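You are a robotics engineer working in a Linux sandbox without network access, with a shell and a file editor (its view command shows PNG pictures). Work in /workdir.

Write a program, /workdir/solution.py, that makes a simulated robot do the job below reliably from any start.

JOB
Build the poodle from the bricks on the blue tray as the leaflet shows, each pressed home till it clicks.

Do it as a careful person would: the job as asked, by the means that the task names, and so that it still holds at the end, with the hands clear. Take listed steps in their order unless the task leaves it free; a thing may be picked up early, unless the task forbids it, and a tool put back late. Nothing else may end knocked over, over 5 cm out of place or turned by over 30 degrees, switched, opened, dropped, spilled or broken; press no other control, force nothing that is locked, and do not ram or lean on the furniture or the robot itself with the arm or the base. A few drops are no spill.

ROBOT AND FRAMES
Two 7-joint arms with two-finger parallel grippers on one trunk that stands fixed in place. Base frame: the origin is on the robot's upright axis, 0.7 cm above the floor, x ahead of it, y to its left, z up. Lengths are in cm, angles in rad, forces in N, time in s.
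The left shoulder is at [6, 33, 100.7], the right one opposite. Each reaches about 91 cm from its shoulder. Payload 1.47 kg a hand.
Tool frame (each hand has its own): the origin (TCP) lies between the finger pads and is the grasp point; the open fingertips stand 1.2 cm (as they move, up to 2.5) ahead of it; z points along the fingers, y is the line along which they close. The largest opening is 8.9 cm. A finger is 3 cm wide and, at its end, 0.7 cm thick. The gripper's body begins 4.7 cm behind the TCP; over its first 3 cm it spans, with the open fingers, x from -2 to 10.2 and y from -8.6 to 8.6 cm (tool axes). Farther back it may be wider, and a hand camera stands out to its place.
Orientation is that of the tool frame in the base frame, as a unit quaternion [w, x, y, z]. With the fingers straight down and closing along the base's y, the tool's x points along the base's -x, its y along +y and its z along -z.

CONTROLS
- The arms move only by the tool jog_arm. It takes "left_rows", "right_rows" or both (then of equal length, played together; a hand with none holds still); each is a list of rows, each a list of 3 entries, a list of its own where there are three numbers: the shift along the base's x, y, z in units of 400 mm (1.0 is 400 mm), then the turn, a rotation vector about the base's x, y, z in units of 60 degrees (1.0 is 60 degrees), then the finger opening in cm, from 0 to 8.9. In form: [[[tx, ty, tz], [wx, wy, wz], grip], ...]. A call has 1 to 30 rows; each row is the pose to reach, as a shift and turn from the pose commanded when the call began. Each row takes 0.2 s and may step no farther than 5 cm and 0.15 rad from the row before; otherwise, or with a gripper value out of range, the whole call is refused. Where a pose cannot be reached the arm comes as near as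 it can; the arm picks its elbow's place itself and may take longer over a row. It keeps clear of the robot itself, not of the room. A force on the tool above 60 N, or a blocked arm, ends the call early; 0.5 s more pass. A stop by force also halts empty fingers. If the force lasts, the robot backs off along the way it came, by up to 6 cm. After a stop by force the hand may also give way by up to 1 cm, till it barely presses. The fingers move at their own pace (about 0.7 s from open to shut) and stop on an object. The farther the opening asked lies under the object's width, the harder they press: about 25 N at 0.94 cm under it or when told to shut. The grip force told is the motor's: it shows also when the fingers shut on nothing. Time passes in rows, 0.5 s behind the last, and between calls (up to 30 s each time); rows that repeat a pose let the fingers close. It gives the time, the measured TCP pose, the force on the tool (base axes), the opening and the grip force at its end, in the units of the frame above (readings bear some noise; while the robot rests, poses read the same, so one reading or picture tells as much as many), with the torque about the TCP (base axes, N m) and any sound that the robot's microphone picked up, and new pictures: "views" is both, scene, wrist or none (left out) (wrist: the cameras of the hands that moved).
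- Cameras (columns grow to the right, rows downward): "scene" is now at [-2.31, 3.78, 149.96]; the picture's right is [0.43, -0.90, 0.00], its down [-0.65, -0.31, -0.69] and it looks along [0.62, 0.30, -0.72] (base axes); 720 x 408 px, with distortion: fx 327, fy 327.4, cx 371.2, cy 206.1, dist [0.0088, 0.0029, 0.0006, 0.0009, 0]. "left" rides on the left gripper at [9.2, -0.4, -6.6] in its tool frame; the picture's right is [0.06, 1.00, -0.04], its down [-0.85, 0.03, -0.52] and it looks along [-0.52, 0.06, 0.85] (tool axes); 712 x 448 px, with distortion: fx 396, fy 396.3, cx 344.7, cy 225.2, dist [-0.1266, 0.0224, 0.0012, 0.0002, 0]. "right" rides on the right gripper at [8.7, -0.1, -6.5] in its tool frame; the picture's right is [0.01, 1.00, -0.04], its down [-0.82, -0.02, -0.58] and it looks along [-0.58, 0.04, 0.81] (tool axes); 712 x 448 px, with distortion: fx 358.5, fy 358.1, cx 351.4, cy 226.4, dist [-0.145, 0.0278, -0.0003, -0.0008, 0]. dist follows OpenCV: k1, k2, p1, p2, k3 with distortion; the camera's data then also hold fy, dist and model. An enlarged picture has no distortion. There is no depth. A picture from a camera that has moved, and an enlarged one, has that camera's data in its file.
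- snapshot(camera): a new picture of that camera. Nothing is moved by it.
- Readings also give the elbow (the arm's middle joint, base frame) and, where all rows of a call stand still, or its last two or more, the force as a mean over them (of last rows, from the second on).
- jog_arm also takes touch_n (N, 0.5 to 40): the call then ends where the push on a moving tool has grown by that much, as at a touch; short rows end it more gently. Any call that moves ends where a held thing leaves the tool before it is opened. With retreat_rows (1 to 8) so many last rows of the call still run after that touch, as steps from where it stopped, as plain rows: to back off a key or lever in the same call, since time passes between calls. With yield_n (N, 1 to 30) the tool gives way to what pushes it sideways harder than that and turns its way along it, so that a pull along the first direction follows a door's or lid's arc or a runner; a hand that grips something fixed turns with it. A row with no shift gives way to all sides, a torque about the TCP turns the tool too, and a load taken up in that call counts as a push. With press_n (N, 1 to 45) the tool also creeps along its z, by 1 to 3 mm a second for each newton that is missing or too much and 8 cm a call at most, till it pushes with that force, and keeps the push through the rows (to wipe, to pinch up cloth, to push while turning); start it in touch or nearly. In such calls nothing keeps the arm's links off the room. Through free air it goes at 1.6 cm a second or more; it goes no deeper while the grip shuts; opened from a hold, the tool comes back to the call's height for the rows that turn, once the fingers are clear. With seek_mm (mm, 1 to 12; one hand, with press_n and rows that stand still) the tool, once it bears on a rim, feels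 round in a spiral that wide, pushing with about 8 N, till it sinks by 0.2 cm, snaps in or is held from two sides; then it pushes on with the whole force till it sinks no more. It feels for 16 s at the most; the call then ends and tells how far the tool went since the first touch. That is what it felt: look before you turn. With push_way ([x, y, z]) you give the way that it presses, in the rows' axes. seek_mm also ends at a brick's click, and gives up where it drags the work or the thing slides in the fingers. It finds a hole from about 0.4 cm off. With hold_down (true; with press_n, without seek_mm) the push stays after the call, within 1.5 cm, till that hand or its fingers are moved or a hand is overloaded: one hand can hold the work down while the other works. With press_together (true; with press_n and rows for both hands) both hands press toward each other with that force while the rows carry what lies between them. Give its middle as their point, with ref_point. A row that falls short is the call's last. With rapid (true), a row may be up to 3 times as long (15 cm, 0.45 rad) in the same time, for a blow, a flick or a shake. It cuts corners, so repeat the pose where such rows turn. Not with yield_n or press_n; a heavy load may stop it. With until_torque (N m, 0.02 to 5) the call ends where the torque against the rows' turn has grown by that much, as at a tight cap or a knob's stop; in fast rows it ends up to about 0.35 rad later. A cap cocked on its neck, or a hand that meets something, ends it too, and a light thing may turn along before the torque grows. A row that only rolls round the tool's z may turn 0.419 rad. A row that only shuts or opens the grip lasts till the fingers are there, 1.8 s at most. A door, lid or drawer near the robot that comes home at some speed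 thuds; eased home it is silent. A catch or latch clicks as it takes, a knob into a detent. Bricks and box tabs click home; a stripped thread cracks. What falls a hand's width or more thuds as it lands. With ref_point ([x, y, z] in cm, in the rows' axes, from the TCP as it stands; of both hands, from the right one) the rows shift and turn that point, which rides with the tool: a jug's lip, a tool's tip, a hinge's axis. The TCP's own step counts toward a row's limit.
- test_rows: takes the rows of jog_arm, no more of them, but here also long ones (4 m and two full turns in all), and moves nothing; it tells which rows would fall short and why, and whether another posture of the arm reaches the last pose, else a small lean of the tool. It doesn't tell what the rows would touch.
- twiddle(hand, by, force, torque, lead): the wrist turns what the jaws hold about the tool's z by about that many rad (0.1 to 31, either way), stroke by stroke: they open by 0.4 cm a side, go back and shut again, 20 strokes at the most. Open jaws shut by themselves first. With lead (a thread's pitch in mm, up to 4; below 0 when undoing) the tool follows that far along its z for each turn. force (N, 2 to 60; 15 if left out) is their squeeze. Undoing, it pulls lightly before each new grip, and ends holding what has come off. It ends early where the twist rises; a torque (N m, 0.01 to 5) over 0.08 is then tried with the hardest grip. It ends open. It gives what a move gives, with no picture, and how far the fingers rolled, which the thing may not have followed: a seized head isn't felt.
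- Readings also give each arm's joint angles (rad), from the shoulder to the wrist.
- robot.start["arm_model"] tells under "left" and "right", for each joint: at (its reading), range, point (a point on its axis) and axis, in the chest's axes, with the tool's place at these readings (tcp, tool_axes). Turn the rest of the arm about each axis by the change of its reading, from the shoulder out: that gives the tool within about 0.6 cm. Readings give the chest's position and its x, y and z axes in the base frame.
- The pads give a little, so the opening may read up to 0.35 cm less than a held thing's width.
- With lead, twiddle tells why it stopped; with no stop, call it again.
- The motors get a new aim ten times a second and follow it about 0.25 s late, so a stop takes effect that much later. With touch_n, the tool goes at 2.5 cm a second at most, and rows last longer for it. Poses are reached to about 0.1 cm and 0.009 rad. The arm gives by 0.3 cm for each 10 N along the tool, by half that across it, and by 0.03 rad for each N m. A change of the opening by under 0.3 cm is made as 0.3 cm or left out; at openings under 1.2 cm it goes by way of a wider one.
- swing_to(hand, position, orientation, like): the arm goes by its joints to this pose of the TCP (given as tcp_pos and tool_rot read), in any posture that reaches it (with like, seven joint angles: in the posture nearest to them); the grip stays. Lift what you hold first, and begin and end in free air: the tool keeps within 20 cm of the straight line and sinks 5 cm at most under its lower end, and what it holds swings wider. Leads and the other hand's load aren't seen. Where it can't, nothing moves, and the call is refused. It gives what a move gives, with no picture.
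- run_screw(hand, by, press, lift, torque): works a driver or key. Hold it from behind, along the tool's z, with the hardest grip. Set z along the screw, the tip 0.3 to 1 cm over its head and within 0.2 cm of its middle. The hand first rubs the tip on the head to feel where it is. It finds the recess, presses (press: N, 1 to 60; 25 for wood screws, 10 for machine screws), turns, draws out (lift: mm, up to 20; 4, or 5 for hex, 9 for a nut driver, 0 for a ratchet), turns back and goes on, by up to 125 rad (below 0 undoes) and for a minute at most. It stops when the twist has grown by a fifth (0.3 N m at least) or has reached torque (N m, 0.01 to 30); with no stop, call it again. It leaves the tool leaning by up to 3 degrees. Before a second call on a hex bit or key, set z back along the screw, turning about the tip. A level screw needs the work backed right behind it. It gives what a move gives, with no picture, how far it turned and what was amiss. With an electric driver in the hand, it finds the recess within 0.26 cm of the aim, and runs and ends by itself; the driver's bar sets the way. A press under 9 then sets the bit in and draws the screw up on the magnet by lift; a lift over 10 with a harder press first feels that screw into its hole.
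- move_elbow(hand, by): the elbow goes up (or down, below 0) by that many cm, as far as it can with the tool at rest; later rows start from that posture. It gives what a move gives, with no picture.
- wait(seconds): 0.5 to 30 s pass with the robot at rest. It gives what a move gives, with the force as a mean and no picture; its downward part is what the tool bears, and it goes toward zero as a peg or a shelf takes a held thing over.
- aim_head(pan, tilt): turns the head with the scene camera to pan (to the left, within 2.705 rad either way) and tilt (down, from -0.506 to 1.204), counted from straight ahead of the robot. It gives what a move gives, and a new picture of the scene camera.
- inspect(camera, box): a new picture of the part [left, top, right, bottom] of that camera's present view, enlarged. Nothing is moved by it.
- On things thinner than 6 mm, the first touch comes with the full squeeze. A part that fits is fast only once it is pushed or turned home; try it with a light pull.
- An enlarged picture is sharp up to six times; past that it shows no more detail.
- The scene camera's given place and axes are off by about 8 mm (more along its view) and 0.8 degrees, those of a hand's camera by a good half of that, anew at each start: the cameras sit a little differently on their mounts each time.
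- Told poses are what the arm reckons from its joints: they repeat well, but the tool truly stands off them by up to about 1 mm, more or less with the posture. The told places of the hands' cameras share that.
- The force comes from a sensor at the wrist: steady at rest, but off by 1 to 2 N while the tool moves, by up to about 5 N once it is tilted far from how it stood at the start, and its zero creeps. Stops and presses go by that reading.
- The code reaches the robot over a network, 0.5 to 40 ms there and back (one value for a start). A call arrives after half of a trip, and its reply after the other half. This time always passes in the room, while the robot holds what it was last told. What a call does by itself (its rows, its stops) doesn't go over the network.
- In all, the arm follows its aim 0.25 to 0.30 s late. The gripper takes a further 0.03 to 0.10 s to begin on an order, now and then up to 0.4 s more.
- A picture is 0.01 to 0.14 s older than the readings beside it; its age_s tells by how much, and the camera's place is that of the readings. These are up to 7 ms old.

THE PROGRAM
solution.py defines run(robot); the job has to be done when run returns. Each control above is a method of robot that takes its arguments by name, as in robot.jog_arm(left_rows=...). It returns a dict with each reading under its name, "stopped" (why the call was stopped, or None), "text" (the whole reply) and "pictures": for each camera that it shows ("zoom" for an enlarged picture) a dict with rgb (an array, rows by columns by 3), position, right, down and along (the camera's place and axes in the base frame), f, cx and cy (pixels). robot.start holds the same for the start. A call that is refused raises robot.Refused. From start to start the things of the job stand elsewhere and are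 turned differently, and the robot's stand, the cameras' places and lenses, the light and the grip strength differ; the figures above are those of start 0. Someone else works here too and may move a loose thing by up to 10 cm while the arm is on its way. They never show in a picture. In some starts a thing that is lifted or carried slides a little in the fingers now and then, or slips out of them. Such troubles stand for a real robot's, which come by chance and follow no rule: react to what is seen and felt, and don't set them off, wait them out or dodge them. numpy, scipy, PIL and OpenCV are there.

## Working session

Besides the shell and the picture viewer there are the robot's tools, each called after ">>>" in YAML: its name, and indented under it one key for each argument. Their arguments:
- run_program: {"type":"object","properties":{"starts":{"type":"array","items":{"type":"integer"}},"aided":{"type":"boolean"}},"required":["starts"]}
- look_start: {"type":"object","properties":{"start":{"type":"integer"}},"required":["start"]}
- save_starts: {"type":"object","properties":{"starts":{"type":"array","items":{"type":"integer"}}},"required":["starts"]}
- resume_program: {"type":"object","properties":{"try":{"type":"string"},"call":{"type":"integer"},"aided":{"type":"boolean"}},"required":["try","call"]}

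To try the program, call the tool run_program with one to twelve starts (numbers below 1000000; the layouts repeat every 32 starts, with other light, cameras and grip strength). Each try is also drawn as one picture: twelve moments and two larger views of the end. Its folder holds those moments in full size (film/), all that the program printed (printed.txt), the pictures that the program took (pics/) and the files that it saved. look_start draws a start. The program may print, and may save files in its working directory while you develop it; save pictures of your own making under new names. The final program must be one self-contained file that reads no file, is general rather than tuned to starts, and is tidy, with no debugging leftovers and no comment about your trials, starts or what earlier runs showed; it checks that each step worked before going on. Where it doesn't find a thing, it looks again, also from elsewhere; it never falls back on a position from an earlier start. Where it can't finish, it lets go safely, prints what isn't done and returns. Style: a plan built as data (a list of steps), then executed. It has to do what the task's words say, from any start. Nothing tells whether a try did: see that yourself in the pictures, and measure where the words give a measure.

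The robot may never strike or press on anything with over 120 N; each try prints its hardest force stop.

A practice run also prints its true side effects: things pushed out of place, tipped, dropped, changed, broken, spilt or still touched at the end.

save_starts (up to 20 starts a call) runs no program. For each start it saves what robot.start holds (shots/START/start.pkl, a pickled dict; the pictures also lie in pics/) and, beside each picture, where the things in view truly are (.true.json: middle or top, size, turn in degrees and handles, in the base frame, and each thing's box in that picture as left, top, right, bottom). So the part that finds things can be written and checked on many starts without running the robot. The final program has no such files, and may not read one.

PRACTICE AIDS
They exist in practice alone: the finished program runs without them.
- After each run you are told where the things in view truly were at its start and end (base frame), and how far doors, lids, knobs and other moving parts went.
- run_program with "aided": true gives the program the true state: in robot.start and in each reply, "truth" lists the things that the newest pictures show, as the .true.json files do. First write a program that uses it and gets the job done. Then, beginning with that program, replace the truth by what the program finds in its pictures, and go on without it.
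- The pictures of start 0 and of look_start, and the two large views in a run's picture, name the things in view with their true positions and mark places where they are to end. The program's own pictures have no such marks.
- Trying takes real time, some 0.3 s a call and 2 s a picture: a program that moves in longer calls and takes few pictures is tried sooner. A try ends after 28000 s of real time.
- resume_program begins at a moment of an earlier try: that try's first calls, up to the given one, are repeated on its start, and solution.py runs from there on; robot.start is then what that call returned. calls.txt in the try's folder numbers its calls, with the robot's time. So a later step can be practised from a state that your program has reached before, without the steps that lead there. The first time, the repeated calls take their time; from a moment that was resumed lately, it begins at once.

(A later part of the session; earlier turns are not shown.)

```bash
cd /workdir; cat dev/sum.sh; cat dev/build.sh; wc -l dev/p*.py
```

```text
#!/bin/bash
# one-screen summary of presses for runs with this number
for r in /workdir/runs/$1_*; do t=$r/trace.txt; echo "$(basename $r) pops $(grep -c 'heard.*pop' $t) leant $(grep -c leant $t) short $(grep -c -i 'short' $t) setdown $(grep -c '# set down' $t) calib $(grep '# calib' $t | awk '{print $NF}' | tr '\n' ' ') maxseat $(grep '# seated' $t | awk '{print $NF}' | sort -n | tail -1) minsup held $(grep '# held' $t | awk '{print $NF}' | sort -n | head -1) model $(grep '# model' $t | awk '{print $NF}' | sort -n | head -1) above $(grep '# above' $t | awk '{print $NF}' | sort -n | head -1)"
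echo "   clicks: $(grep -E 'heard: |# lifted|TROUBLE' $t | sed -E "s/.*# lifted (.).*/L\1/; s/.*TROUBLE.*/T!/; s/.*'(press|touch)_n': ([0-9]+).*heard: ([a-z, ]*).*/\2\3/; s/click//; s/.*heard: /h/" | tr '\n' ' ')"; done
#!/bin/bash
cd /workdir
if [ "$1" = final ]; then cat dev/p1_vision.py dev/p2_find.py dev/p3_hand.py dev/p4_build.py | grep -v '#DBG$' > solution.py
else cat dev/p1_vision.py dev/p2_find.py dev/p3_hand.py dev/p4_build.py $1 dev/spy.py > solution.py; fi
python3 -c "import solution" && wc -l solution.py
  412 dev/p1_vision.py
  212 dev/p2_find.py
  278 dev/p3_hand.py
  718 dev/p4_build.py
 1620 total
```

```bash
cd /workdir; dev/sum.sh 018 2>&1 | cut -c1-220 | head -80
```

```text
018_start50 pops 0 leant 0 short 11 setdown 0 calib 1.152  maxseat 0.089 minsup held 0.687 model 0.843 above 0.83
   clicks: 13 13 13 13 15 13 15 13 13 13 6 
018_start64 pops 0 leant 0 short 11 setdown 0 calib 1.425  maxseat 0.32 minsup held 0.735 model 0.885 above 0.821
   clicks: 15 15 15 28 44 13 15 13 28 28 10 
018_start65 pops 0 leant 0 short 11 setdown 0 calib 1.029  maxseat 0.297 minsup held 0.721 model 0.811 above 0.8
   clicks: 13 13 13 15 44 13 LF 42 13 15 28 10 
018_start66 pops 0 leant 0 short 11 setdown 0 calib 0.986  maxseat 0.306 minsup held 0.709 model 0.872 above 0.821
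   clicks: 15 28 15 13 LT 44 13 15 13 13 13 6 
018_start67 pops 0 leant 0 short 11 setdown 0 calib 1.278  maxseat 0.297 minsup held 0.713 model 0.749 above 0.022
   clicks: 28 2 15 15 44 T! 13 42 13 13 2 2 
018_start68 pops 1 leant 0 short 12 setdown 1 calib 0.837  maxseat 0.291 minsup held 0.324 model 0.85 above 0.803
   clicks: 13 13 13 13 T! T! 44 13 15 13 15 13 6 2pop 3 
018_start69 pops 0 leant 0 short 11 setdown 0 calib 1.514  maxseat 0.354 minsup held 0.667 model 0.872 above 0.0
   clicks: T! 13 13 13 13 44 13 2 28 13 13 6 
018_start70 pops 0 leant 0 short 11 setdown 0 calib 1.258  maxseat 0.095 minsup held 0.644 model 0.863 above 0.821
   clicks: 13 13 13 13 15 13 15 13 13 13 6 
018_start71 pops 0 leant 0 short 11 setdown 0 calib 1.12  maxseat 0.36 minsup held 0.686 model 0.859 above 0.821
   clicks: 13 13 13 13 LT 44 13 15 13 LF 13 28 6 
018_start72 pops 0 leant 0 short 11 setdown 0 calib 1.038  maxseat 0.115 minsup held 0.665 model 0.876 above 0.735
   clicks: 13 13 13 13 15 13 15 13 13 13 3 
018_start73 pops 0 leant 0 short 11 setdown 0 calib 0.996  maxseat 0.362 minsup held 0.694 model 0.862 above 0.027
   clicks: 13 13 2 13 44 T! 13 LT 42 13 LF 13 13 6 
018_start74 pops 0 leant 0 short 11 setdown 0 calib 1.989  maxseat 0.274 minsup held 0.678 model 0.868 above 0.018
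   clicks: T! 13 13 13 13 44 13 15 13 13 13 6 
```

```bash
cd /workdir; cat dev/p4_build.py | sed -n 1,380p
```

```text
# ---------------------------------------------------------------- the plan


def column_x(column):
    """Where a stud column lies along the base plate; they count from 0 at the tail's end."""
    return (column - (BASE.columns - 1) / 2) * PITCH


@dataclass(frozen=True)
class Step:
    """One piece of the leaflet: where it sits, how many studs it takes, and where a finger can press on it."""
    part: str
    kind: Kind
    column: float
    level: float
    studs: int = 4
    press_at: tuple = (0,)
    crosswise: bool = False
    stand_off: float = 0.0

    @property
    def seat(self):
        return pose((column_x(self.column), 0, self.level), np.pi / 2 * self.crosswise)


PLAN = [
    Step("hind paw", ROUND, 1.5, PLATE),
    Step("front paw", ROUND, 5.5, PLATE),
    Step("hind leg", PINK_2X2, 1.5, PLATE + BRICK),
    Step("front leg", PINK_2X2, 5.5, PLATE + BRICK),
    Step("body", PINK_2X6, 3.5, PLATE + 2 * BRICK, studs=8, press_at=(0, -2, 2)),
    Step("tail", ROUND, 1.5, PLATE + 3 * BRICK),
    Step("chest", WHITE_2X3, 5.0, PLATE + 3 * BRICK, studs=6),
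    Step("collar", TEAL_2X2, 5.5, PLATE + 4 * BRICK),
    Step("head", PINK_2X3, 6.0, 2 * PLATE + 4 * BRICK, press_at=(-0.5,)),
    Step("topknot", ROUND, 5.5, 2 * PLATE + 5 * BRICK),
    Step("nose", TILE, 7.0, 2 * PLATE + 5 * BRICK, studs=2, press_at=(0.6,), crosswise=True, stand_off=0.2),
]

# ---------------------------------------------------------------- choosing a grasp

JAW_PLAY = 0.9
NO_ROOM = 30
MOST_LEAN = 1.1


def clearance(points, solids):
    return min([solid.distance(points).min() for solid in solids], default=9)


def squeeze_cost(gap, wanted):
    """Grows gently as a gap falls under what is wanted, and steeply once it is gone."""
    return 3 * max(1 - gap / wanted, 0) ** 2 + NO_ROOM * (gap < 0)


def strain(tool):
    """The cost of a pose near the end of the wrist's turn or of the arm's reach."""
    return squeeze_cost(2.85 - abs(twist_of(tool)), 0.4) + squeeze_cost(-overreach(tool), 0.3)


def cheapest(options, *costs):
    """The option with the least sum of costs, and that sum; later costs are worked out only while it can win."""
    best, least = None, np.inf
    for total, option in sorted(((costs[0](option), option) for option in options), key=lambda pair: pair[0]):
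        for cost in costs[1:]:
            total += cost(option) if total < least else 0
        if total < least:
            best, least = option, total
    return best, least


@dataclass
class Grasp:
    """The tool's pose at a piece, the piece as it then lies in the tool frame, and its width between the jaws."""
    piece: Piece
    tool: np.ndarray
    held: Piece
    width: float
    cost: float


def upright_grasps(piece):
    """The ways to take a standing piece by its sides, with the fingertips clear of the studs it is to go on."""
    kind = piece.kind
    tip_height = 0.8 if kind.height > PLATE else 0.1
    for degrees in range(0, 360, 15 if kind.round else 90):
        across = degrees % 180 == 0
        width, length = 2 * (kind.half[::-1] if across else kind.half)
        for shift in (0, -0.2 * length, 0.2 * length) if width < 6 else ():
            for lean in (0, -0.08, 0.08, -0.16, 0.16, -0.28, 0.28):
                tips = pose(yaw=np.radians(degrees)) @ pose((shift, 0, tip_height + 1.5 * abs(np.sin(lean))))
                hold = drawn_back(tips @ pose(turn=(0, lean, 0)) @ FINGERS_DOWN, fingertip(width))
                cost = 8 * abs(lean) + 1.2 * (shift != 0) + 1.0 * (degrees % 90 != 0) + 1.0 * (abs(width - 3.2) > 1)
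                for turn in np.arange(0, 6.2, kind.symmetry):
                    yield Grasp(piece, piece.frame @ pose(yaw=turn) @ hold, Piece(kind, inverse(hold)), width, cost)


def rescue_grasps(piece):
    """The ways to take a piece that lies anyhow, by any two faces that stand more or less on end."""
    kind, axes = piece.kind, piece.frame[:3, :3].T
    if kind.round:
        level = piece.frame @ pose(yaw=np.arctan2(axes[1, 2], axes[0, 2]))
        axes = np.vstack([RING[:12:2] @ level[:3, :2].T, axes[2]])
    for closing in np.vstack([axes, -axes]):
        width = np.ptp(piece.hull @ closing)
        if width > 6 or abs(closing[2]) > 0.72:
            continue
        square = (tool_pose(piece.middle, np.arctan2(-closing[0], closing[1]))
                  @ pose(turn=(-np.arcsin(closing[2]), 0, 0)))
        for lean, shift, depth in product((0, 0.2, -0.2, -0.44), np.linspace(-1.65, 1.65, 23),
                                          kind.top * np.linspace(-0.15, 0.25, 5)):
            tool = square @ pose(turn=(0, lean, 0)) @ pose((shift, 0, depth - fingertip(width)))
            covered = min(depth, 1.5 - abs(shift)) / kind.top
            cost = squeeze_cost(covered + 0.2, 0.4) + 0.3 * abs(shift) + 2 * abs(lean) + 3 * abs(closing[2])
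            yield Grasp(piece, tool, piece.moved(inverse(tool)), width, cost)


def stance(held, opening):
    """The tool's pose that rests the held piece on the origin, as nearly upright as the hand can lean."""
    righting = -lean_of(FINGERS_DOWN @ held.frame @ FINGERS_DOWN)
    righting *= MOST_LEAN / max(np.linalg.norm(righting), MOST_LEAN)
    fingers, body = finger_points(opening), body_points(opening)
    for share in np.linspace(1, 0, 12):
        tool = tool_pose((0, 0, 0), 0, share * righting)
        piece = held.moved(tool)
        tool = pose(-at_height(piece.middle[:2], piece.hull[:, 2].min())) @ tool
        if apply(tool, fingers)[:, 2].min() > -0.15 and apply(tool, body)[:, 2].min() > 1:
            break
    return tool


# ---------------------------------------------------------------- building

HOVER, POISE = 4.2, 0.7
WALL_BEYOND_TRAY = 4.2
PUSH_PER_STUD, MOST_PUSH = (3.4, 5.2), 15
TAMP_PER_STUD, MOST_TAMP = (7, 10), 44
STUD_SEARCH = [0.05 * np.sqrt(k) * np.array([np.cos(2.4 * k), -np.sin(2.4 * k), 0]) for k in range(9)]
ATTEMPTS = 8


class Builder:
    def __init__(self, robot):
        self.hand = Hand(robot)
        self.tray = None
        self.base = None
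        self.built = [Piece(BASE, np.eye(4))]
        self.loose = []
        self.held = None
        self.laid_on = False

    # -- what is known

    @property
    def floor(self):
        return self.tray.frame[2, 3]

    @property
    def steps_left(self):
        return PLAN[len(self.built) - 1:]

    def missing(self):
        return Counter(step.kind for step in self.steps_left) - Counter(piece.kind for piece in self.loose)

    def stands(self, piece):
        return piece.tilt < 0.1 and piece.position[2] < self.floor + 0.35

    def model(self):
        return [piece.moved(self.base) for piece in self.built]

    def model_solids(self):
        return [piece.bounds() for piece in self.model()]

    def model_corners(self, margin):
        return np.vstack([corners(piece, margin) for piece in self.model()])

    @property
    def safe_height(self):
        return max(self.model_corners(0)[:, 2].max() + 5, self.base[2, 3] + 8)

    def rim_solids(self):
        (x, y), t = self.tray.half, TRAY_RIM_WIDTH / 2
        return [Solid(self.tray.frame @ pose((side * a, side * b, 0)), np.array(half), -1, TRAY_RIM_HEIGHT)
                for side in (-1, 1) for a, b, half in ((x - t, 0, (t, y)), (0, y - t, (x, t)))]

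    def wall_gap(self, points):
        return apply(inverse(self.tray.frame), points)[:, 0].min() + self.tray.half[0] + WALL_BEYOND_TRAY

    # -- moving about

    def off_the_wall(self, tool):
        if self.tray is None:
            return tool
        lacking = 1 - self.wall_gap(apply(tool, body_points(self.hand.opening)))
        return pose(self.tray.frame[:3, 0] * max(lacking, 0)) @ tool

    def route(self, goals, headroom=0):
        """Poses that rise clear of the model and cross to the goals, at a height where nothing is in the way."""
        safe = self.safe_height + headroom
        lifted = [within_reach(raised(tool, safe - tool[2, 3])) for tool in (self.hand.frame, goals[0])
                  if tool[2, 3] < safe - 0.5]
        poses = self.hand.path([*lifted, *goals])
        return [self.off_the_wall(tool) for tool in poses[:-1]] + poses[-1:]

    def travel(self, *goals, headroom=0, **options):
        poses = self.route(goals, headroom)
        self.hand.mind_elbow(poses)
        self.hand.glide(*poses, rest=1, **options)

    def overview(self):
        """A wide picture of the whole tray."""
        self.travel(lookout(apply(self.base, (0, -5, 33)), yaw_of(self.base) + np.pi / 2), grip=WIDE_OPEN)
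        return self.hand.look()

    # -- getting ready

    def find_plate_roughly(self):
        start = self.hand.position
        for shift in ((0, 0, 0), (0, -12, 6), (-6, -6, 10), (8, -18, 8)):
            if any(shift):
                self.hand.glide(lookout(start + shift), grip=WIDE_OPEN, rest=1)
            view = self.hand.look()
            try:
                _, (frame, half) = find_tray_and_plate(view, start[2] - 28)
            except Trouble:
                continue
            return raised(rescaled(frame, view.eye, BASE.half[0] / half[0]), -PLATE)
        raise Trouble("the blue tray with the green base plate was not found")

    def sight_plate(self):
        view = self.hand.look(self.model_corners(1.5))
        fit = measure_bare_plate(view, self.base)
        say('plate', six(fit.frame), fit.support)  #DBG
        if fit.support < 0.5:
            raise Trouble("the base plate's studs are not where its outline was")
        self.base = fit.frame
        return view.told, inverse(view.frame) @ fit.frame

    def feel_floor(self):
        """The height of the tray's floor, from a touch on the base plate's studs."""
        hand, jaws = self.hand, 3 * PITCH - 0.7
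        touch = tool_pose(apply(self.base, (0, 0, BASE.top + fingertip(jaws))), yaw_of(self.base))
        hand.glide(raised(touch, 1.6), grip=jaws)
        felt = hand.move(raised(touch, -1.6), stride=0.15, touch_n=3)
        floor = hand.position[2] - fingertip(jaws) - BASE.top
        hand.move(raised(hand.frame, 10), grip=WIDE_OPEN, stride=2, rest=1)
        if not felt:
            raise Trouble("the base plate was not felt")
        return floor

    def calibrate(self):
        """Finds the camera's true place on the hand from views of the plate from all sides."""
        wide = self.overview()
        self.base = raised(find_tray_and_plate(wide, self.base[2, 3] + PLATE)[1][0], -PLATE)
        self.sight_plate()
        sights = []
        for x, y, turn in ((0, 2, 1.3), (1.5, 0, -np.pi), (0, -2, -np.pi / 2), (-1.5, 0, 0)):
            self.travel(tool_pose(apply(self.base, (x, y, 11)), yaw_of(self.base) + turn))
            sights.append(self.sight_plate())
        floor = self.feel_floor()
        sights.append(self.sight_plate())

        def misfit(values):
            correction, plate = pose(values[:3], turn=values[3:6]), pose((*values[6:8], floor), values[8])
            errors = [inverse(plate) @ told @ correction @ seen for told, seen in sights]
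            return np.r_[np.ravel([(error[:3, 3] / 0.06, turn_of(error) / 0.003) for error in errors]),
                         values[:3] / 0.5, values[3:6] / 0.01]

        result = least_squares(misfit, np.r_[np.zeros(6), self.base[:2, 3], yaw_of(self.base)])
        say('calib', result.x, floor, np.abs(result.fun).max())  #DBG
        if np.abs(result.fun).max() > 5:
            raise Trouble("the views of the base plate do not agree")
        self.hand.correction = pose(result.x[:3], turn=result.x[3:6])
        self.base = pose((*result.x[6:8], floor), result.x[8])
        wide.frame = wide.told @ self.hand.correction
        (frame, half), _ = find_tray_and_plate(wide, floor + TRAY_RIM_HEIGHT / 2)
        self.tray = Solid(raised(frame, -TRAY_RIM_HEIGHT / 2), half, -0.1, TRAY_RIM_HEIGHT)
        say('tray', six(self.tray.frame), half)  #DBG

    def get_ready(self):
        if self.base is None:
            self.hand.tuck_in_elbow()
            self.base = self.find_plate_roughly()
        self.calibrate()

    # -- finding the pieces

    def scan(self, area, half):
        """Looks at a part of the tray and notes the pieces there."""
        outline = np.r_[at_height(half * RING[::6], 0), at_height(half * RING[::6], ROUND.top)]
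        view = self.hand.look(apply(area, outline), self.model_solids())
        found = find_loose_pieces(view, self.tray, area, half + 4)
        found = [piece for piece in found if clearance(piece.position, self.model_solids()[:1]) > 0.5]
        self.loose = found + [old for old in self.loose if clearance(old.position, [p.bounds() for p in found]) > 0.5]
        say('scan', [(p.kind.name, p.position.round(1).tolist()) for p in found])  #DBG
        return view

    def survey(self):
        """Looks over the tray, part by part, till every piece that is still needed has been seen."""
        quarter, views = self.tray.half / 2, []
        for parts in (((-1, -1), (1, -1), (1, 1), (-1, 1)), ((-1, 0), (1, 0), (0, 0.6), (0, -1))):
            areas = [self.tray.frame @ pose((*(quarter - 0.5) * part, 0)) for part in parts]
            while areas and self.missing():
                areas.sort(key=lambda frame: -np.linalg.norm(frame[:3, 3] - self.hand.position))
                area = areas.pop()
                position = apply(area, (-0.3 * apply(inverse(self.tray.frame), area[:3, 3])[0], -4, 28))
                self.travel(lookout(position, yaw_of(area) + np.pi / 2), grip=WIDE_OPEN)
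                views.append(self.scan(area, quarter + (5, 4)))
        return views

    def look_round(self, points):
        """Views of the points from four sides."""
        over, views = at_height(points[:, :2].mean(0), max(self.floor + 17, self.safe_height + 4)), []
        for twist in np.pi / 4 * np.array([3, 1, -1, -3]) * np.sign(twist_of(self.hand.frame)):
            tool = tool_pose(over, bearing(over) + WRIST_MIDDLE + twist) @ pose((4, 0, 0))
            self.travel(self.off_the_wall(within_reach(tool)), grip=WIDE_OPEN)
            views.append(self.hand.look(points))
        return views

    def find_fallen(self, kind, views):
        """A piece of that kind that the survey missed: where its colour shows in the views, a closer look is taken."""
        known = self.model() + self.loose
        outlines = [Outline(view, kind, self.tray, known) for view in views]
        for _ in range(2):
            place, votes = likeliest_place(outlines, kind, self.tray)
            say('coarse', kind.name, place, votes)  #DBG
            around = np.vstack([at_height((kind.half[0] + 4) * RING, z) for z in (-2, 2)])
            close = [Outline(view, kind, self.tray, known) for view in self.look_round(place + around)]
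            place, votes = likeliest_place(close, kind, self.tray)
            say('close', place, votes)  #DBG
            if votes > 1.5:
                fit = fit_fallen_piece(close, kind, place)
                say('fallen', Piece(kind, fit.frame).middle, 'tilt', np.degrees(Piece(kind, fit.frame).tilt), fit.support, fit.edges)  #DBG
                return Piece(kind, fit.frame) if fit.support > 0.35 else None
            outlines += close
        return None

    def take_stock(self):
        """Finds the pieces that are still needed, and stands any that has fallen on the tray again."""
        for _ in range(5):
            views = self.survey()
            if self.missing():
                views += self.look_round(self.model_corners(3))
            fallen = next(filter(None, (self.find_fallen(kind, views) for kind in self.missing())), None)
            if not fallen:
                return
            if self.stands(fallen):
                self.loose.append(fallen)
            else:
                self.make_room(fallen)
        raise Trouble("a fallen piece does not stand up")

    def look_closely(self, piece, heading):
        """Goes over a piece and measures it and its neighbours."""
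        over = tool_pose(piece.position + (0, 0, 14), heading)
        self.travel(self.off_the_wall(within_reach(over, piece.position)), grip=6.0)
        self.loose.remove(piece)
        area = pose(at_height(piece.position[:2], self.floor), heading)
        known = self.loose
        self.scan(area, np.full(2, piece.kind.half[0] + 3.5))
        same = [other for other in self.loose if other.kind == piece.kind and other not in known]
        if not same:
            raise Trouble(f"the {piece.kind.name} is no longer where it was")
        return min(same, key=lambda other: np.linalg.norm(other.position - piece.position))

    # -- picking up

    def obstacles(self, around):
        near = [piece for piece in self.loose if 0 < np.linalg.norm(piece.position - around.position) < 18]
        return [piece.bounds() for piece in near] + self.rim_solids() + self.model_solids()

    def crowding(self, tool, opening, obstacles):
        """The cost of the hand standing there; beyond the tray are a wall, the leaflet and toys."""
        body = apply(tool, body_points(opening))
        right, far = apply(inverse(self.tray.frame), body).max(0)[:2] - self.tray.half
        return (squeeze_cost(clearance(apply(tool, finger_points(opening)), obstacles), 0.6)
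                + squeeze_cost(clearance(body, obstacles), 2) + squeeze_cost(self.wall_gap(body), 1.5)
                + squeeze_cost(4 - right, 3) + squeeze_cost(7.5 - far, 4))
```

```bash
cd /workdir; cat dev/p4_build.py | sed -n 380,720p
```

```text
    def placing_cost(self, seat, tool, opening):
        """The fingers need room on the model, and the camera a free view, best from the tail's side."""
        model, eye = self.model_solids(), (tool @ self.hand.mount)[:3, 3]
        return (squeeze_cost(clearance(apply(tool, finger_points(opening)), model[1:]) + 0.1, 0.4)
                + 4 * np.mean(np.any([solid.hides(corners(seat, 0), eye, -0.5) for solid in model], 0))
                + 0.3 * (tool[:3, 0] @ self.base[:3, 0] + 1) + strain(tool))

    def best_grasp(self, grasps, obstacles, *other_costs):
        grasp, cost = cheapest(grasps, lambda way: way.cost, lambda way: strain(way.tool), *other_costs,
                               lambda way: self.crowding(way.tool, way.width + JAW_PLAY, obstacles))
        return replace(grasp, cost=cost)

    def choose_grasp(self, piece, step):
        """The hold that leaves most room, both where the piece stands and on the model."""
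        seat = Piece(step.kind, self.base @ step.seat)

        def at_seat(grasp):
            tool = seat.frame @ inverse(grasp.held.frame)
            turn = abs(heading_of(tool) - heading_of(grasp.tool))
            return self.placing_cost(seat, tool, grasp.width + JAW_PLAY) + 0.1 * turn

        return self.best_grasp(upright_grasps(piece), self.obstacles(piece), at_seat)

    def choose_rescue(self, piece):
        """The hold by which a piece is best moved and turned toward upright, if there is room for any."""

        def tilt_left(grasp):
            return 15 * max(grasp.held.moved(stance(grasp.held, grasp.width + JAW_PLAY)).tilt - least_tilt, 0)

        least_tilt = max(piece.tilt - np.pi / 2, 0)
        floor = Solid(self.tray.frame, self.tray.half, -5, 0)
        return self.best_grasp(rescue_grasps(piece), self.obstacles(piece) + [floor], tilt_left)

    def select(self, step):
        """Finds the piece of the step's kind that is easiest to take, and how to take it."""
        self.take_stock()
        grasps = [self.choose_grasp(piece, step) for piece in self.loose if piece.kind == step.kind]
        if not grasps:
            raise Trouble(f"no {step.kind.name} is to be seen on the tray")
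        grasp = min(grasps, key=lambda option: option.cost)
        return self.choose_grasp(self.look_closely(grasp.piece, heading_of(grasp.tool)), step)

    def make_room(self, piece):
        """Moves a piece that can't be used as it lies, or else a neighbour that hems it in, to a free spot."""
        for other in sorted({piece, *self.loose}, key=lambda loose: np.linalg.norm(loose.middle - piece.middle))[:3]:
            grasp = self.choose_rescue(other)
            if grasp.cost < NO_ROOM:
                return self.relocate(grasp)
        raise Trouble(f"there is no room for the fingers beside the {piece.kind.name}")

    def fetch(self, step):
        for _ in range(3):
            grasp = self.select(step)
            if grasp.cost < NO_ROOM:
                return self.pick_up(grasp)
            self.make_room(grasp.piece)
        raise Trouble(f"the {step.kind.name} can't be taken in the way that its seat needs")

    def approach(self, grasp):
        """Brings the open fingers over the piece, higher than any brick."""
        say('grasp', six(FINGERS_DOWN @ grasp.held.frame), 'cost', grasp.cost, 'twist', twist_of(grasp.tool), 'over', overreach(grasp.tool))  #DBG
        depth = fingertip(grasp.width) - grasp.held.hull[:, 2].min()
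        above = drawn_back(grasp.tool, depth + ROUND.top - grasp.piece.kind.top + 0.5)
        self.travel(within_reach(raised(above, 5)), above, grip=grasp.width + JAW_PLAY)
        return above

    def close_on(self, grasp):
        """Takes the piece; a flat one as low as can be, so the fingertips feel for the tray first."""
        hand, goal = self.hand, grasp.tool
        feel = grasp.piece.kind.height == PLATE and self.stands(grasp.piece)
        touched = hand.move(raised(goal, -0.6 * feel), stride=0.3, touch_n=3)
        short = hand.position[2] - goal[2, 3]
        say('stopped short by', short)  #DBG
        if short > 0.2:
            raise Trouble("the fingertips met something beside the piece")
        if touched:
            swing = max(fingertip(grasp.width) - fingertip(grasp.width + JAW_PLAY), 0)
            hand.move(raised(goal, short + swing + 0.1))
        hand.move(grip=0)
        if abs(hand.opening - grasp.width) > 0.35:
            raise Trouble("the fingers did not close on the piece")
        held = grasp.held.moved(inverse(hand.frame) @ goal)
        self.held = held.moved(pose((0, -held.middle[1], 0)))

    def pick_up(self, grasp):
        piece, above = grasp.piece, self.approach(grasp)
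        self.loose.remove(piece)
        fit = measure(self.hand.look(corners(piece, 1), self.model_solids()), piece, ON_TRAY)
        say('above', six(inverse(piece.frame) @ fit.frame), fit.support)  #DBG
        if fit.support < 0.45 or offset_between(piece, fit.frame) > 0.35:
            raise Trouble(f"the {piece.kind.name} is no longer where it was")
        self.close_on(grasp)
        self.hand.glide(above)

    def relocate(self, grasp):
        piece = grasp.piece
        self.loose = [other for other in self.loose if other is not piece]
        self.approach(grasp)
        self.close_on(grasp)
        if clearance(piece.middle, self.model_solids()) < piece.kind.top and self.lifts_model():
            self.laid_on = True
            self.let_go()
            raise Trouble(f"the {piece.kind.name} clings to the model")
        self.set_down()

    def set_down(self):
        """Rests the held piece on a free spot of the tray, as nearly upright as the hand can turn it."""
        held, hand, opening = self.held, self.hand, self.hand.opening + JAW_PLAY
        headroom, postures = held.kind.half[0], hand.chain.swivels(hand.angles)[::2]

        def room(tool):
            piece = held.moved(tool)
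            obstacles = self.obstacles(piece)
            wrist = min(clearance(drawn_back(tool, back)[:3, 3], self.model_solids()) - back / 2
                        for back in (WRIST_BACK / 2, WRIST_BACK))
            return (self.crowding(tool, opening, obstacles) + squeeze_cost(wrist, 2)
                    + 2 * squeeze_cost(clearance(piece.hull, obstacles) - 1, 3)
                    + 0.02 * np.linalg.norm(piece.position - self.tray.frame[:3, 3]))

        def posture(tool):
            poses = self.route([tool], headroom)[::-3][::-1]
            return 0.5 * max(min(1 - hand.chain.leeway(angles, poses) for angles in postures), 0)

        resting = stance(held, opening)
        spots = product(range(-18, 19, 3), range(-11, 11, 3), np.arange(8) * np.pi / 4)
        tool, cost = cheapest((self.tray.frame @ pose((x, y, 0), yaw) @ resting for x, y, yaw in spots),
                              lambda tool: strain(tool) + room(tool), posture)
        say('set down', tool[:3, 3], 'lean', lean_of(tool), 'twist', twist_of(tool), 'tilt', held.moved(tool).tilt, cost, posture(tool))  #DBG
        self.travel(raised(tool, 3), headroom=headroom)
        hand.move(raised(tool, -1), stride=0.3, touch_n=3)
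        self.let_go()

    def let_go(self):
        self.held = None
        self.hand.move(grip=self.hand.opening + JAW_PLAY)
        self.hand.move(drawn_back(self.hand.frame, 5))

    # -- putting on

    def look(self, points, blockers=()):
        """An enlarged picture in which the held piece, too, is known to be in the way."""
        return self.hand.look(points, [*blockers, *([self.held.moved(self.hand.frame).bounds()] if self.held else [])])

    def measure_held(self):
        view = self.hand.look(corners(self.held.moved(self.hand.frame), 1.2), self.model_solids())
        tool, kind = self.hand.frame_in(view), self.held.kind
        freedom = (0.3, 0.3, 0.05, 0.02, 0.02, 0.02) if kind.smooth else ANYHOW
        fit = measure(view, self.held.moved(tool), freedom)
        say('held', six(FINGERS_DOWN @ inverse(tool) @ fit.frame), 'change', six(inverse(tool @ self.held.frame) @ fit.frame), fit.support)  #DBG
        if fit.support < 0.45:
            raise Trouble("the piece does not sit in the fingers as it should")
        self.held = Piece(kind, inverse(tool) @ fit.frame)

    def look_at_model(self, *ignored):
        """Measures where the model stands, since it slides on the tray as it is worked on."""
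        fit = fit_model(self.look(self.model_corners(0.7), ignored), self.built, self.base, ON_TRAY)
        say('model', six(fit.frame), 'change', six(inverse(self.base) @ fit.frame), fit.support)  #DBG
        if fit.support < 0.55:
            raise Trouble("the model is not where it was")
        self.base = fit.frame

    def find_model_again(self):
        wide = self.overview()
        try:
            self.look_at_model()
        except Trouble:
            outline = find_tray_and_plate(wide, self.floor + PLATE)[1][0]
            self.base = facing(raised(outline, -PLATE), yaw_of(self.base))
            self.look_at_model()

    def aim(self, step, offset):
        """The tool's pose that holds the piece so far from its seat."""
        return self.base @ pose(offset) @ step.seat @ inverse(self.held.frame)

    def line_up(self, step):
        """Brings the held piece just over its studs, by the camera."""
        self.travel(self.aim(step, (step.stand_off, 0, HOVER)))
        self.measure_held()
        self.look_at_model()
        self.hand.glide(*(self.aim(step, (step.stand_off, 0, height)) for height in (HOVER - 0.5, POISE)),
                        stride=0.5, rest=1, touch_n=4)
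        self.measure_held()

    def press_on(self, step, offset):
        """Presses the piece till it clicks, but no harder than the grip bears; tells whether it took the studs."""
        hand, home = self.hand, self.aim(step, offset)
        hand.sounds["click"] = 0
        hand.move(*[raised(home, POISE)] * 2, raised(home, -0.3), stride=0.1, touch_n=3)
        say('touch', (hand.frame - self.aim(step, (0, 0, 0)))[:3, 3])  #DBG
        for force in PUSH_PER_STUD:
            if not hand.sounds["click"]:
                hand.push_down(min(force * step.studs, MOST_PUSH))
        hand.ease_off()
        say('pressed', (hand.frame - home)[:3, 3])  #DBG
        return hand.position[2] < home[2, 3] + 0.31

    def lifts_model(self):
        """Draws the piece up a little; if the model clings to it, puts both down again."""
        hand = self.hand
        hand.glide(raised(hand.frame, 1.3), stride=0.5)
        view = self.look(self.model_corners(1))
        fit = best_of(fit_model(view, self.built, raised(self.base, height), ON_TRAY) for height in (0, 1.2))
        lifted = fit.support < 0.55 or fit.frame[2, 3] > self.floor + 0.5
        say('lifted', lifted, six(fit.frame), fit.support)  #DBG
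        if lifted:
            hand.move(raised(hand.frame, -1.5), stride=0.2, touch_n=3)
        return lifted

    def put_on(self, step):
        """Tries again a little to the side rather than force the piece onto the tops of the studs."""
        for offset in STUD_SEARCH:
            self.line_up(step)
            if self.press_on(step, offset) or self.lifts_model():
                break
        self.laid_on = True
        self.let_go()

    # -- pressing home

    def tamp(self, pieces, column, force):
        """Presses with shut fingers on the highest of the pieces at that column."""
        hand, x = self.hand, column_x(column)
        top = max(piece.position[2] + piece.kind.top for piece in pieces
                  if piece.bounds().distance((x, 0, piece.position[2])) < 0.5)
        tool = tool_pose(apply(self.base, (x, 0, top + fingertip(0))), yaw_of(self.base))
        self.travel(raised(tool, 2), grip=0)
        if not hand.move(raised(tool, -0.5), stride=0.25, touch_n=3):
            raise Trouble("the model was not felt under the fingers")
        hand.push_down(min(force, MOST_TAMP), rest=5)
        say('tamped', (hand.frame - tool)[:3, 3], dict(hand.sounds))  #DBG
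        hand.ease_off()
        hand.move(raised(hand.frame, 1))
        hand.move(raised(hand.frame, 3), grip=6.0)

    def look_at_seat(self, step):
        """How far off its seat the step's piece is seen."""
        seated = Piece(step.kind, step.seat)
        self.look_at_model(seated.moved(self.base).bounds())
        view = self.hand.look(corners(seated.moved(self.base), 2), self.model_solids())
        fit = best_of(measure(view, seated.moved(raised(self.base, height)), ON_TRAY if step.kind.smooth else ANYHOW)
                      for height in (0, 0.35))
        offset = offset_between(seated.moved(self.base), fit.frame)
        say('seated', six(inverse(self.base @ step.seat) @ fit.frame), fit.support, offset)  #DBG
        if fit.support < 0.45:
            self.laid_on = False
            raise Trouble("the piece is not on its seat")
        return offset

    def press_home(self, step):
        """Sees that the piece is home, and presses it down from above if it is not or has not clicked."""
        seated = Piece(step.kind, step.seat)
        offset = self.look_at_seat(step)
        for force, shift in product(TAMP_PER_STUD, step.press_at):
            if offset < 0.7 and (offset > 0.18 or not self.hand.sounds["click"]):
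                self.tamp([seated], step.column + shift, force * step.studs)
                offset = self.look_at_seat(step)
        self.laid_on = False
        if offset > 0.25:
            raise Trouble("the piece does not go home")
        self.built.append(seated)

    def mend(self, step):
        """After the pop of a joint that came undone, presses on the newest piece and then over each paw."""
        sounds = self.hand.sounds
        if sounds["pop"]:
            self.tamp(self.built, step.column + step.press_at[0], PUSH_PER_STUD[-1] * step.studs)
            pops = sounds["pop"]
            for paw in PLAN[:2]:
                self.look_at_model()
                self.tamp(self.built, paw.column, TAMP_PER_STUD[-1] * paw.studs)
            sounds["pop"] -= pops
            self.look_at_model()
        if sounds["pop"]:
            raise Trouble("a joint came undone again")

    # -- the whole job

    def carry_out(self, step):
        say('=====', step.part)  #DBG
        if step in self.steps_left:
            if self.laid_on:
                self.travel(tool_pose(apply(self.base @ step.seat, (0, 0, 9)), yaw_of(self.base)))
            else:
                self.fetch(step)
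                self.put_on(step)
            self.press_home(step)
        self.mend(step)

    def empty_hand(self):
        """Stands the piece on the tray if the fingers still hold it, and opens them."""
        self.hand.look()  #DBG
        if self.held:
            self.hand.move(rest=4)
        if self.held and self.hand.opening > 0.3:
            self.set_down()
        else:
            self.let_go()

    def start_afresh(self):
        """Empties the hand, takes it clear of the model, and sees where the model stands."""
        hand = self.hand
        self.empty_hand()
        self.loose = []
        if self.tray:
            if hand.chain.leeway(hand.angles, [hand.frame]) < -7:
                hand.move(raised(hand.frame, max(self.safe_height + 12 - hand.position[2], 0)))
                hand.tuck_in_elbow()
            self.find_model_again()

    def insist(self, what, action, *arguments):
        """Does the action, and starts it over after any trouble."""
        for attempt in range(ATTEMPTS):
            try:
                if attempt:
                    self.start_afresh()
                return action(*arguments)
            except Trouble as trouble:
                print(f"{what}: {trouble}")
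                say('TROUBLE', trouble)  #DBG
        raise Trouble(f"{what} failed {ATTEMPTS} times")


def run(robot):
    park_right_hand(robot)
    builder = Builder(robot)
    to_do = list(PLAN)
    try:
        builder.insist("getting ready", builder.get_ready)
        while to_do:
            builder.insist(to_do[0].part, builder.carry_out, to_do[0])
            to_do.pop(0)
    except Trouble as trouble:
        print(f"Giving up: {trouble}.")
    try:
        builder.start_afresh()
    except Trouble as trouble:
        print(f"The last look at the model failed: {trouble}.")
    print(f"Not done: {', '.join(step.part for step in to_do)}." if to_do else "All pieces are pressed home.")
```

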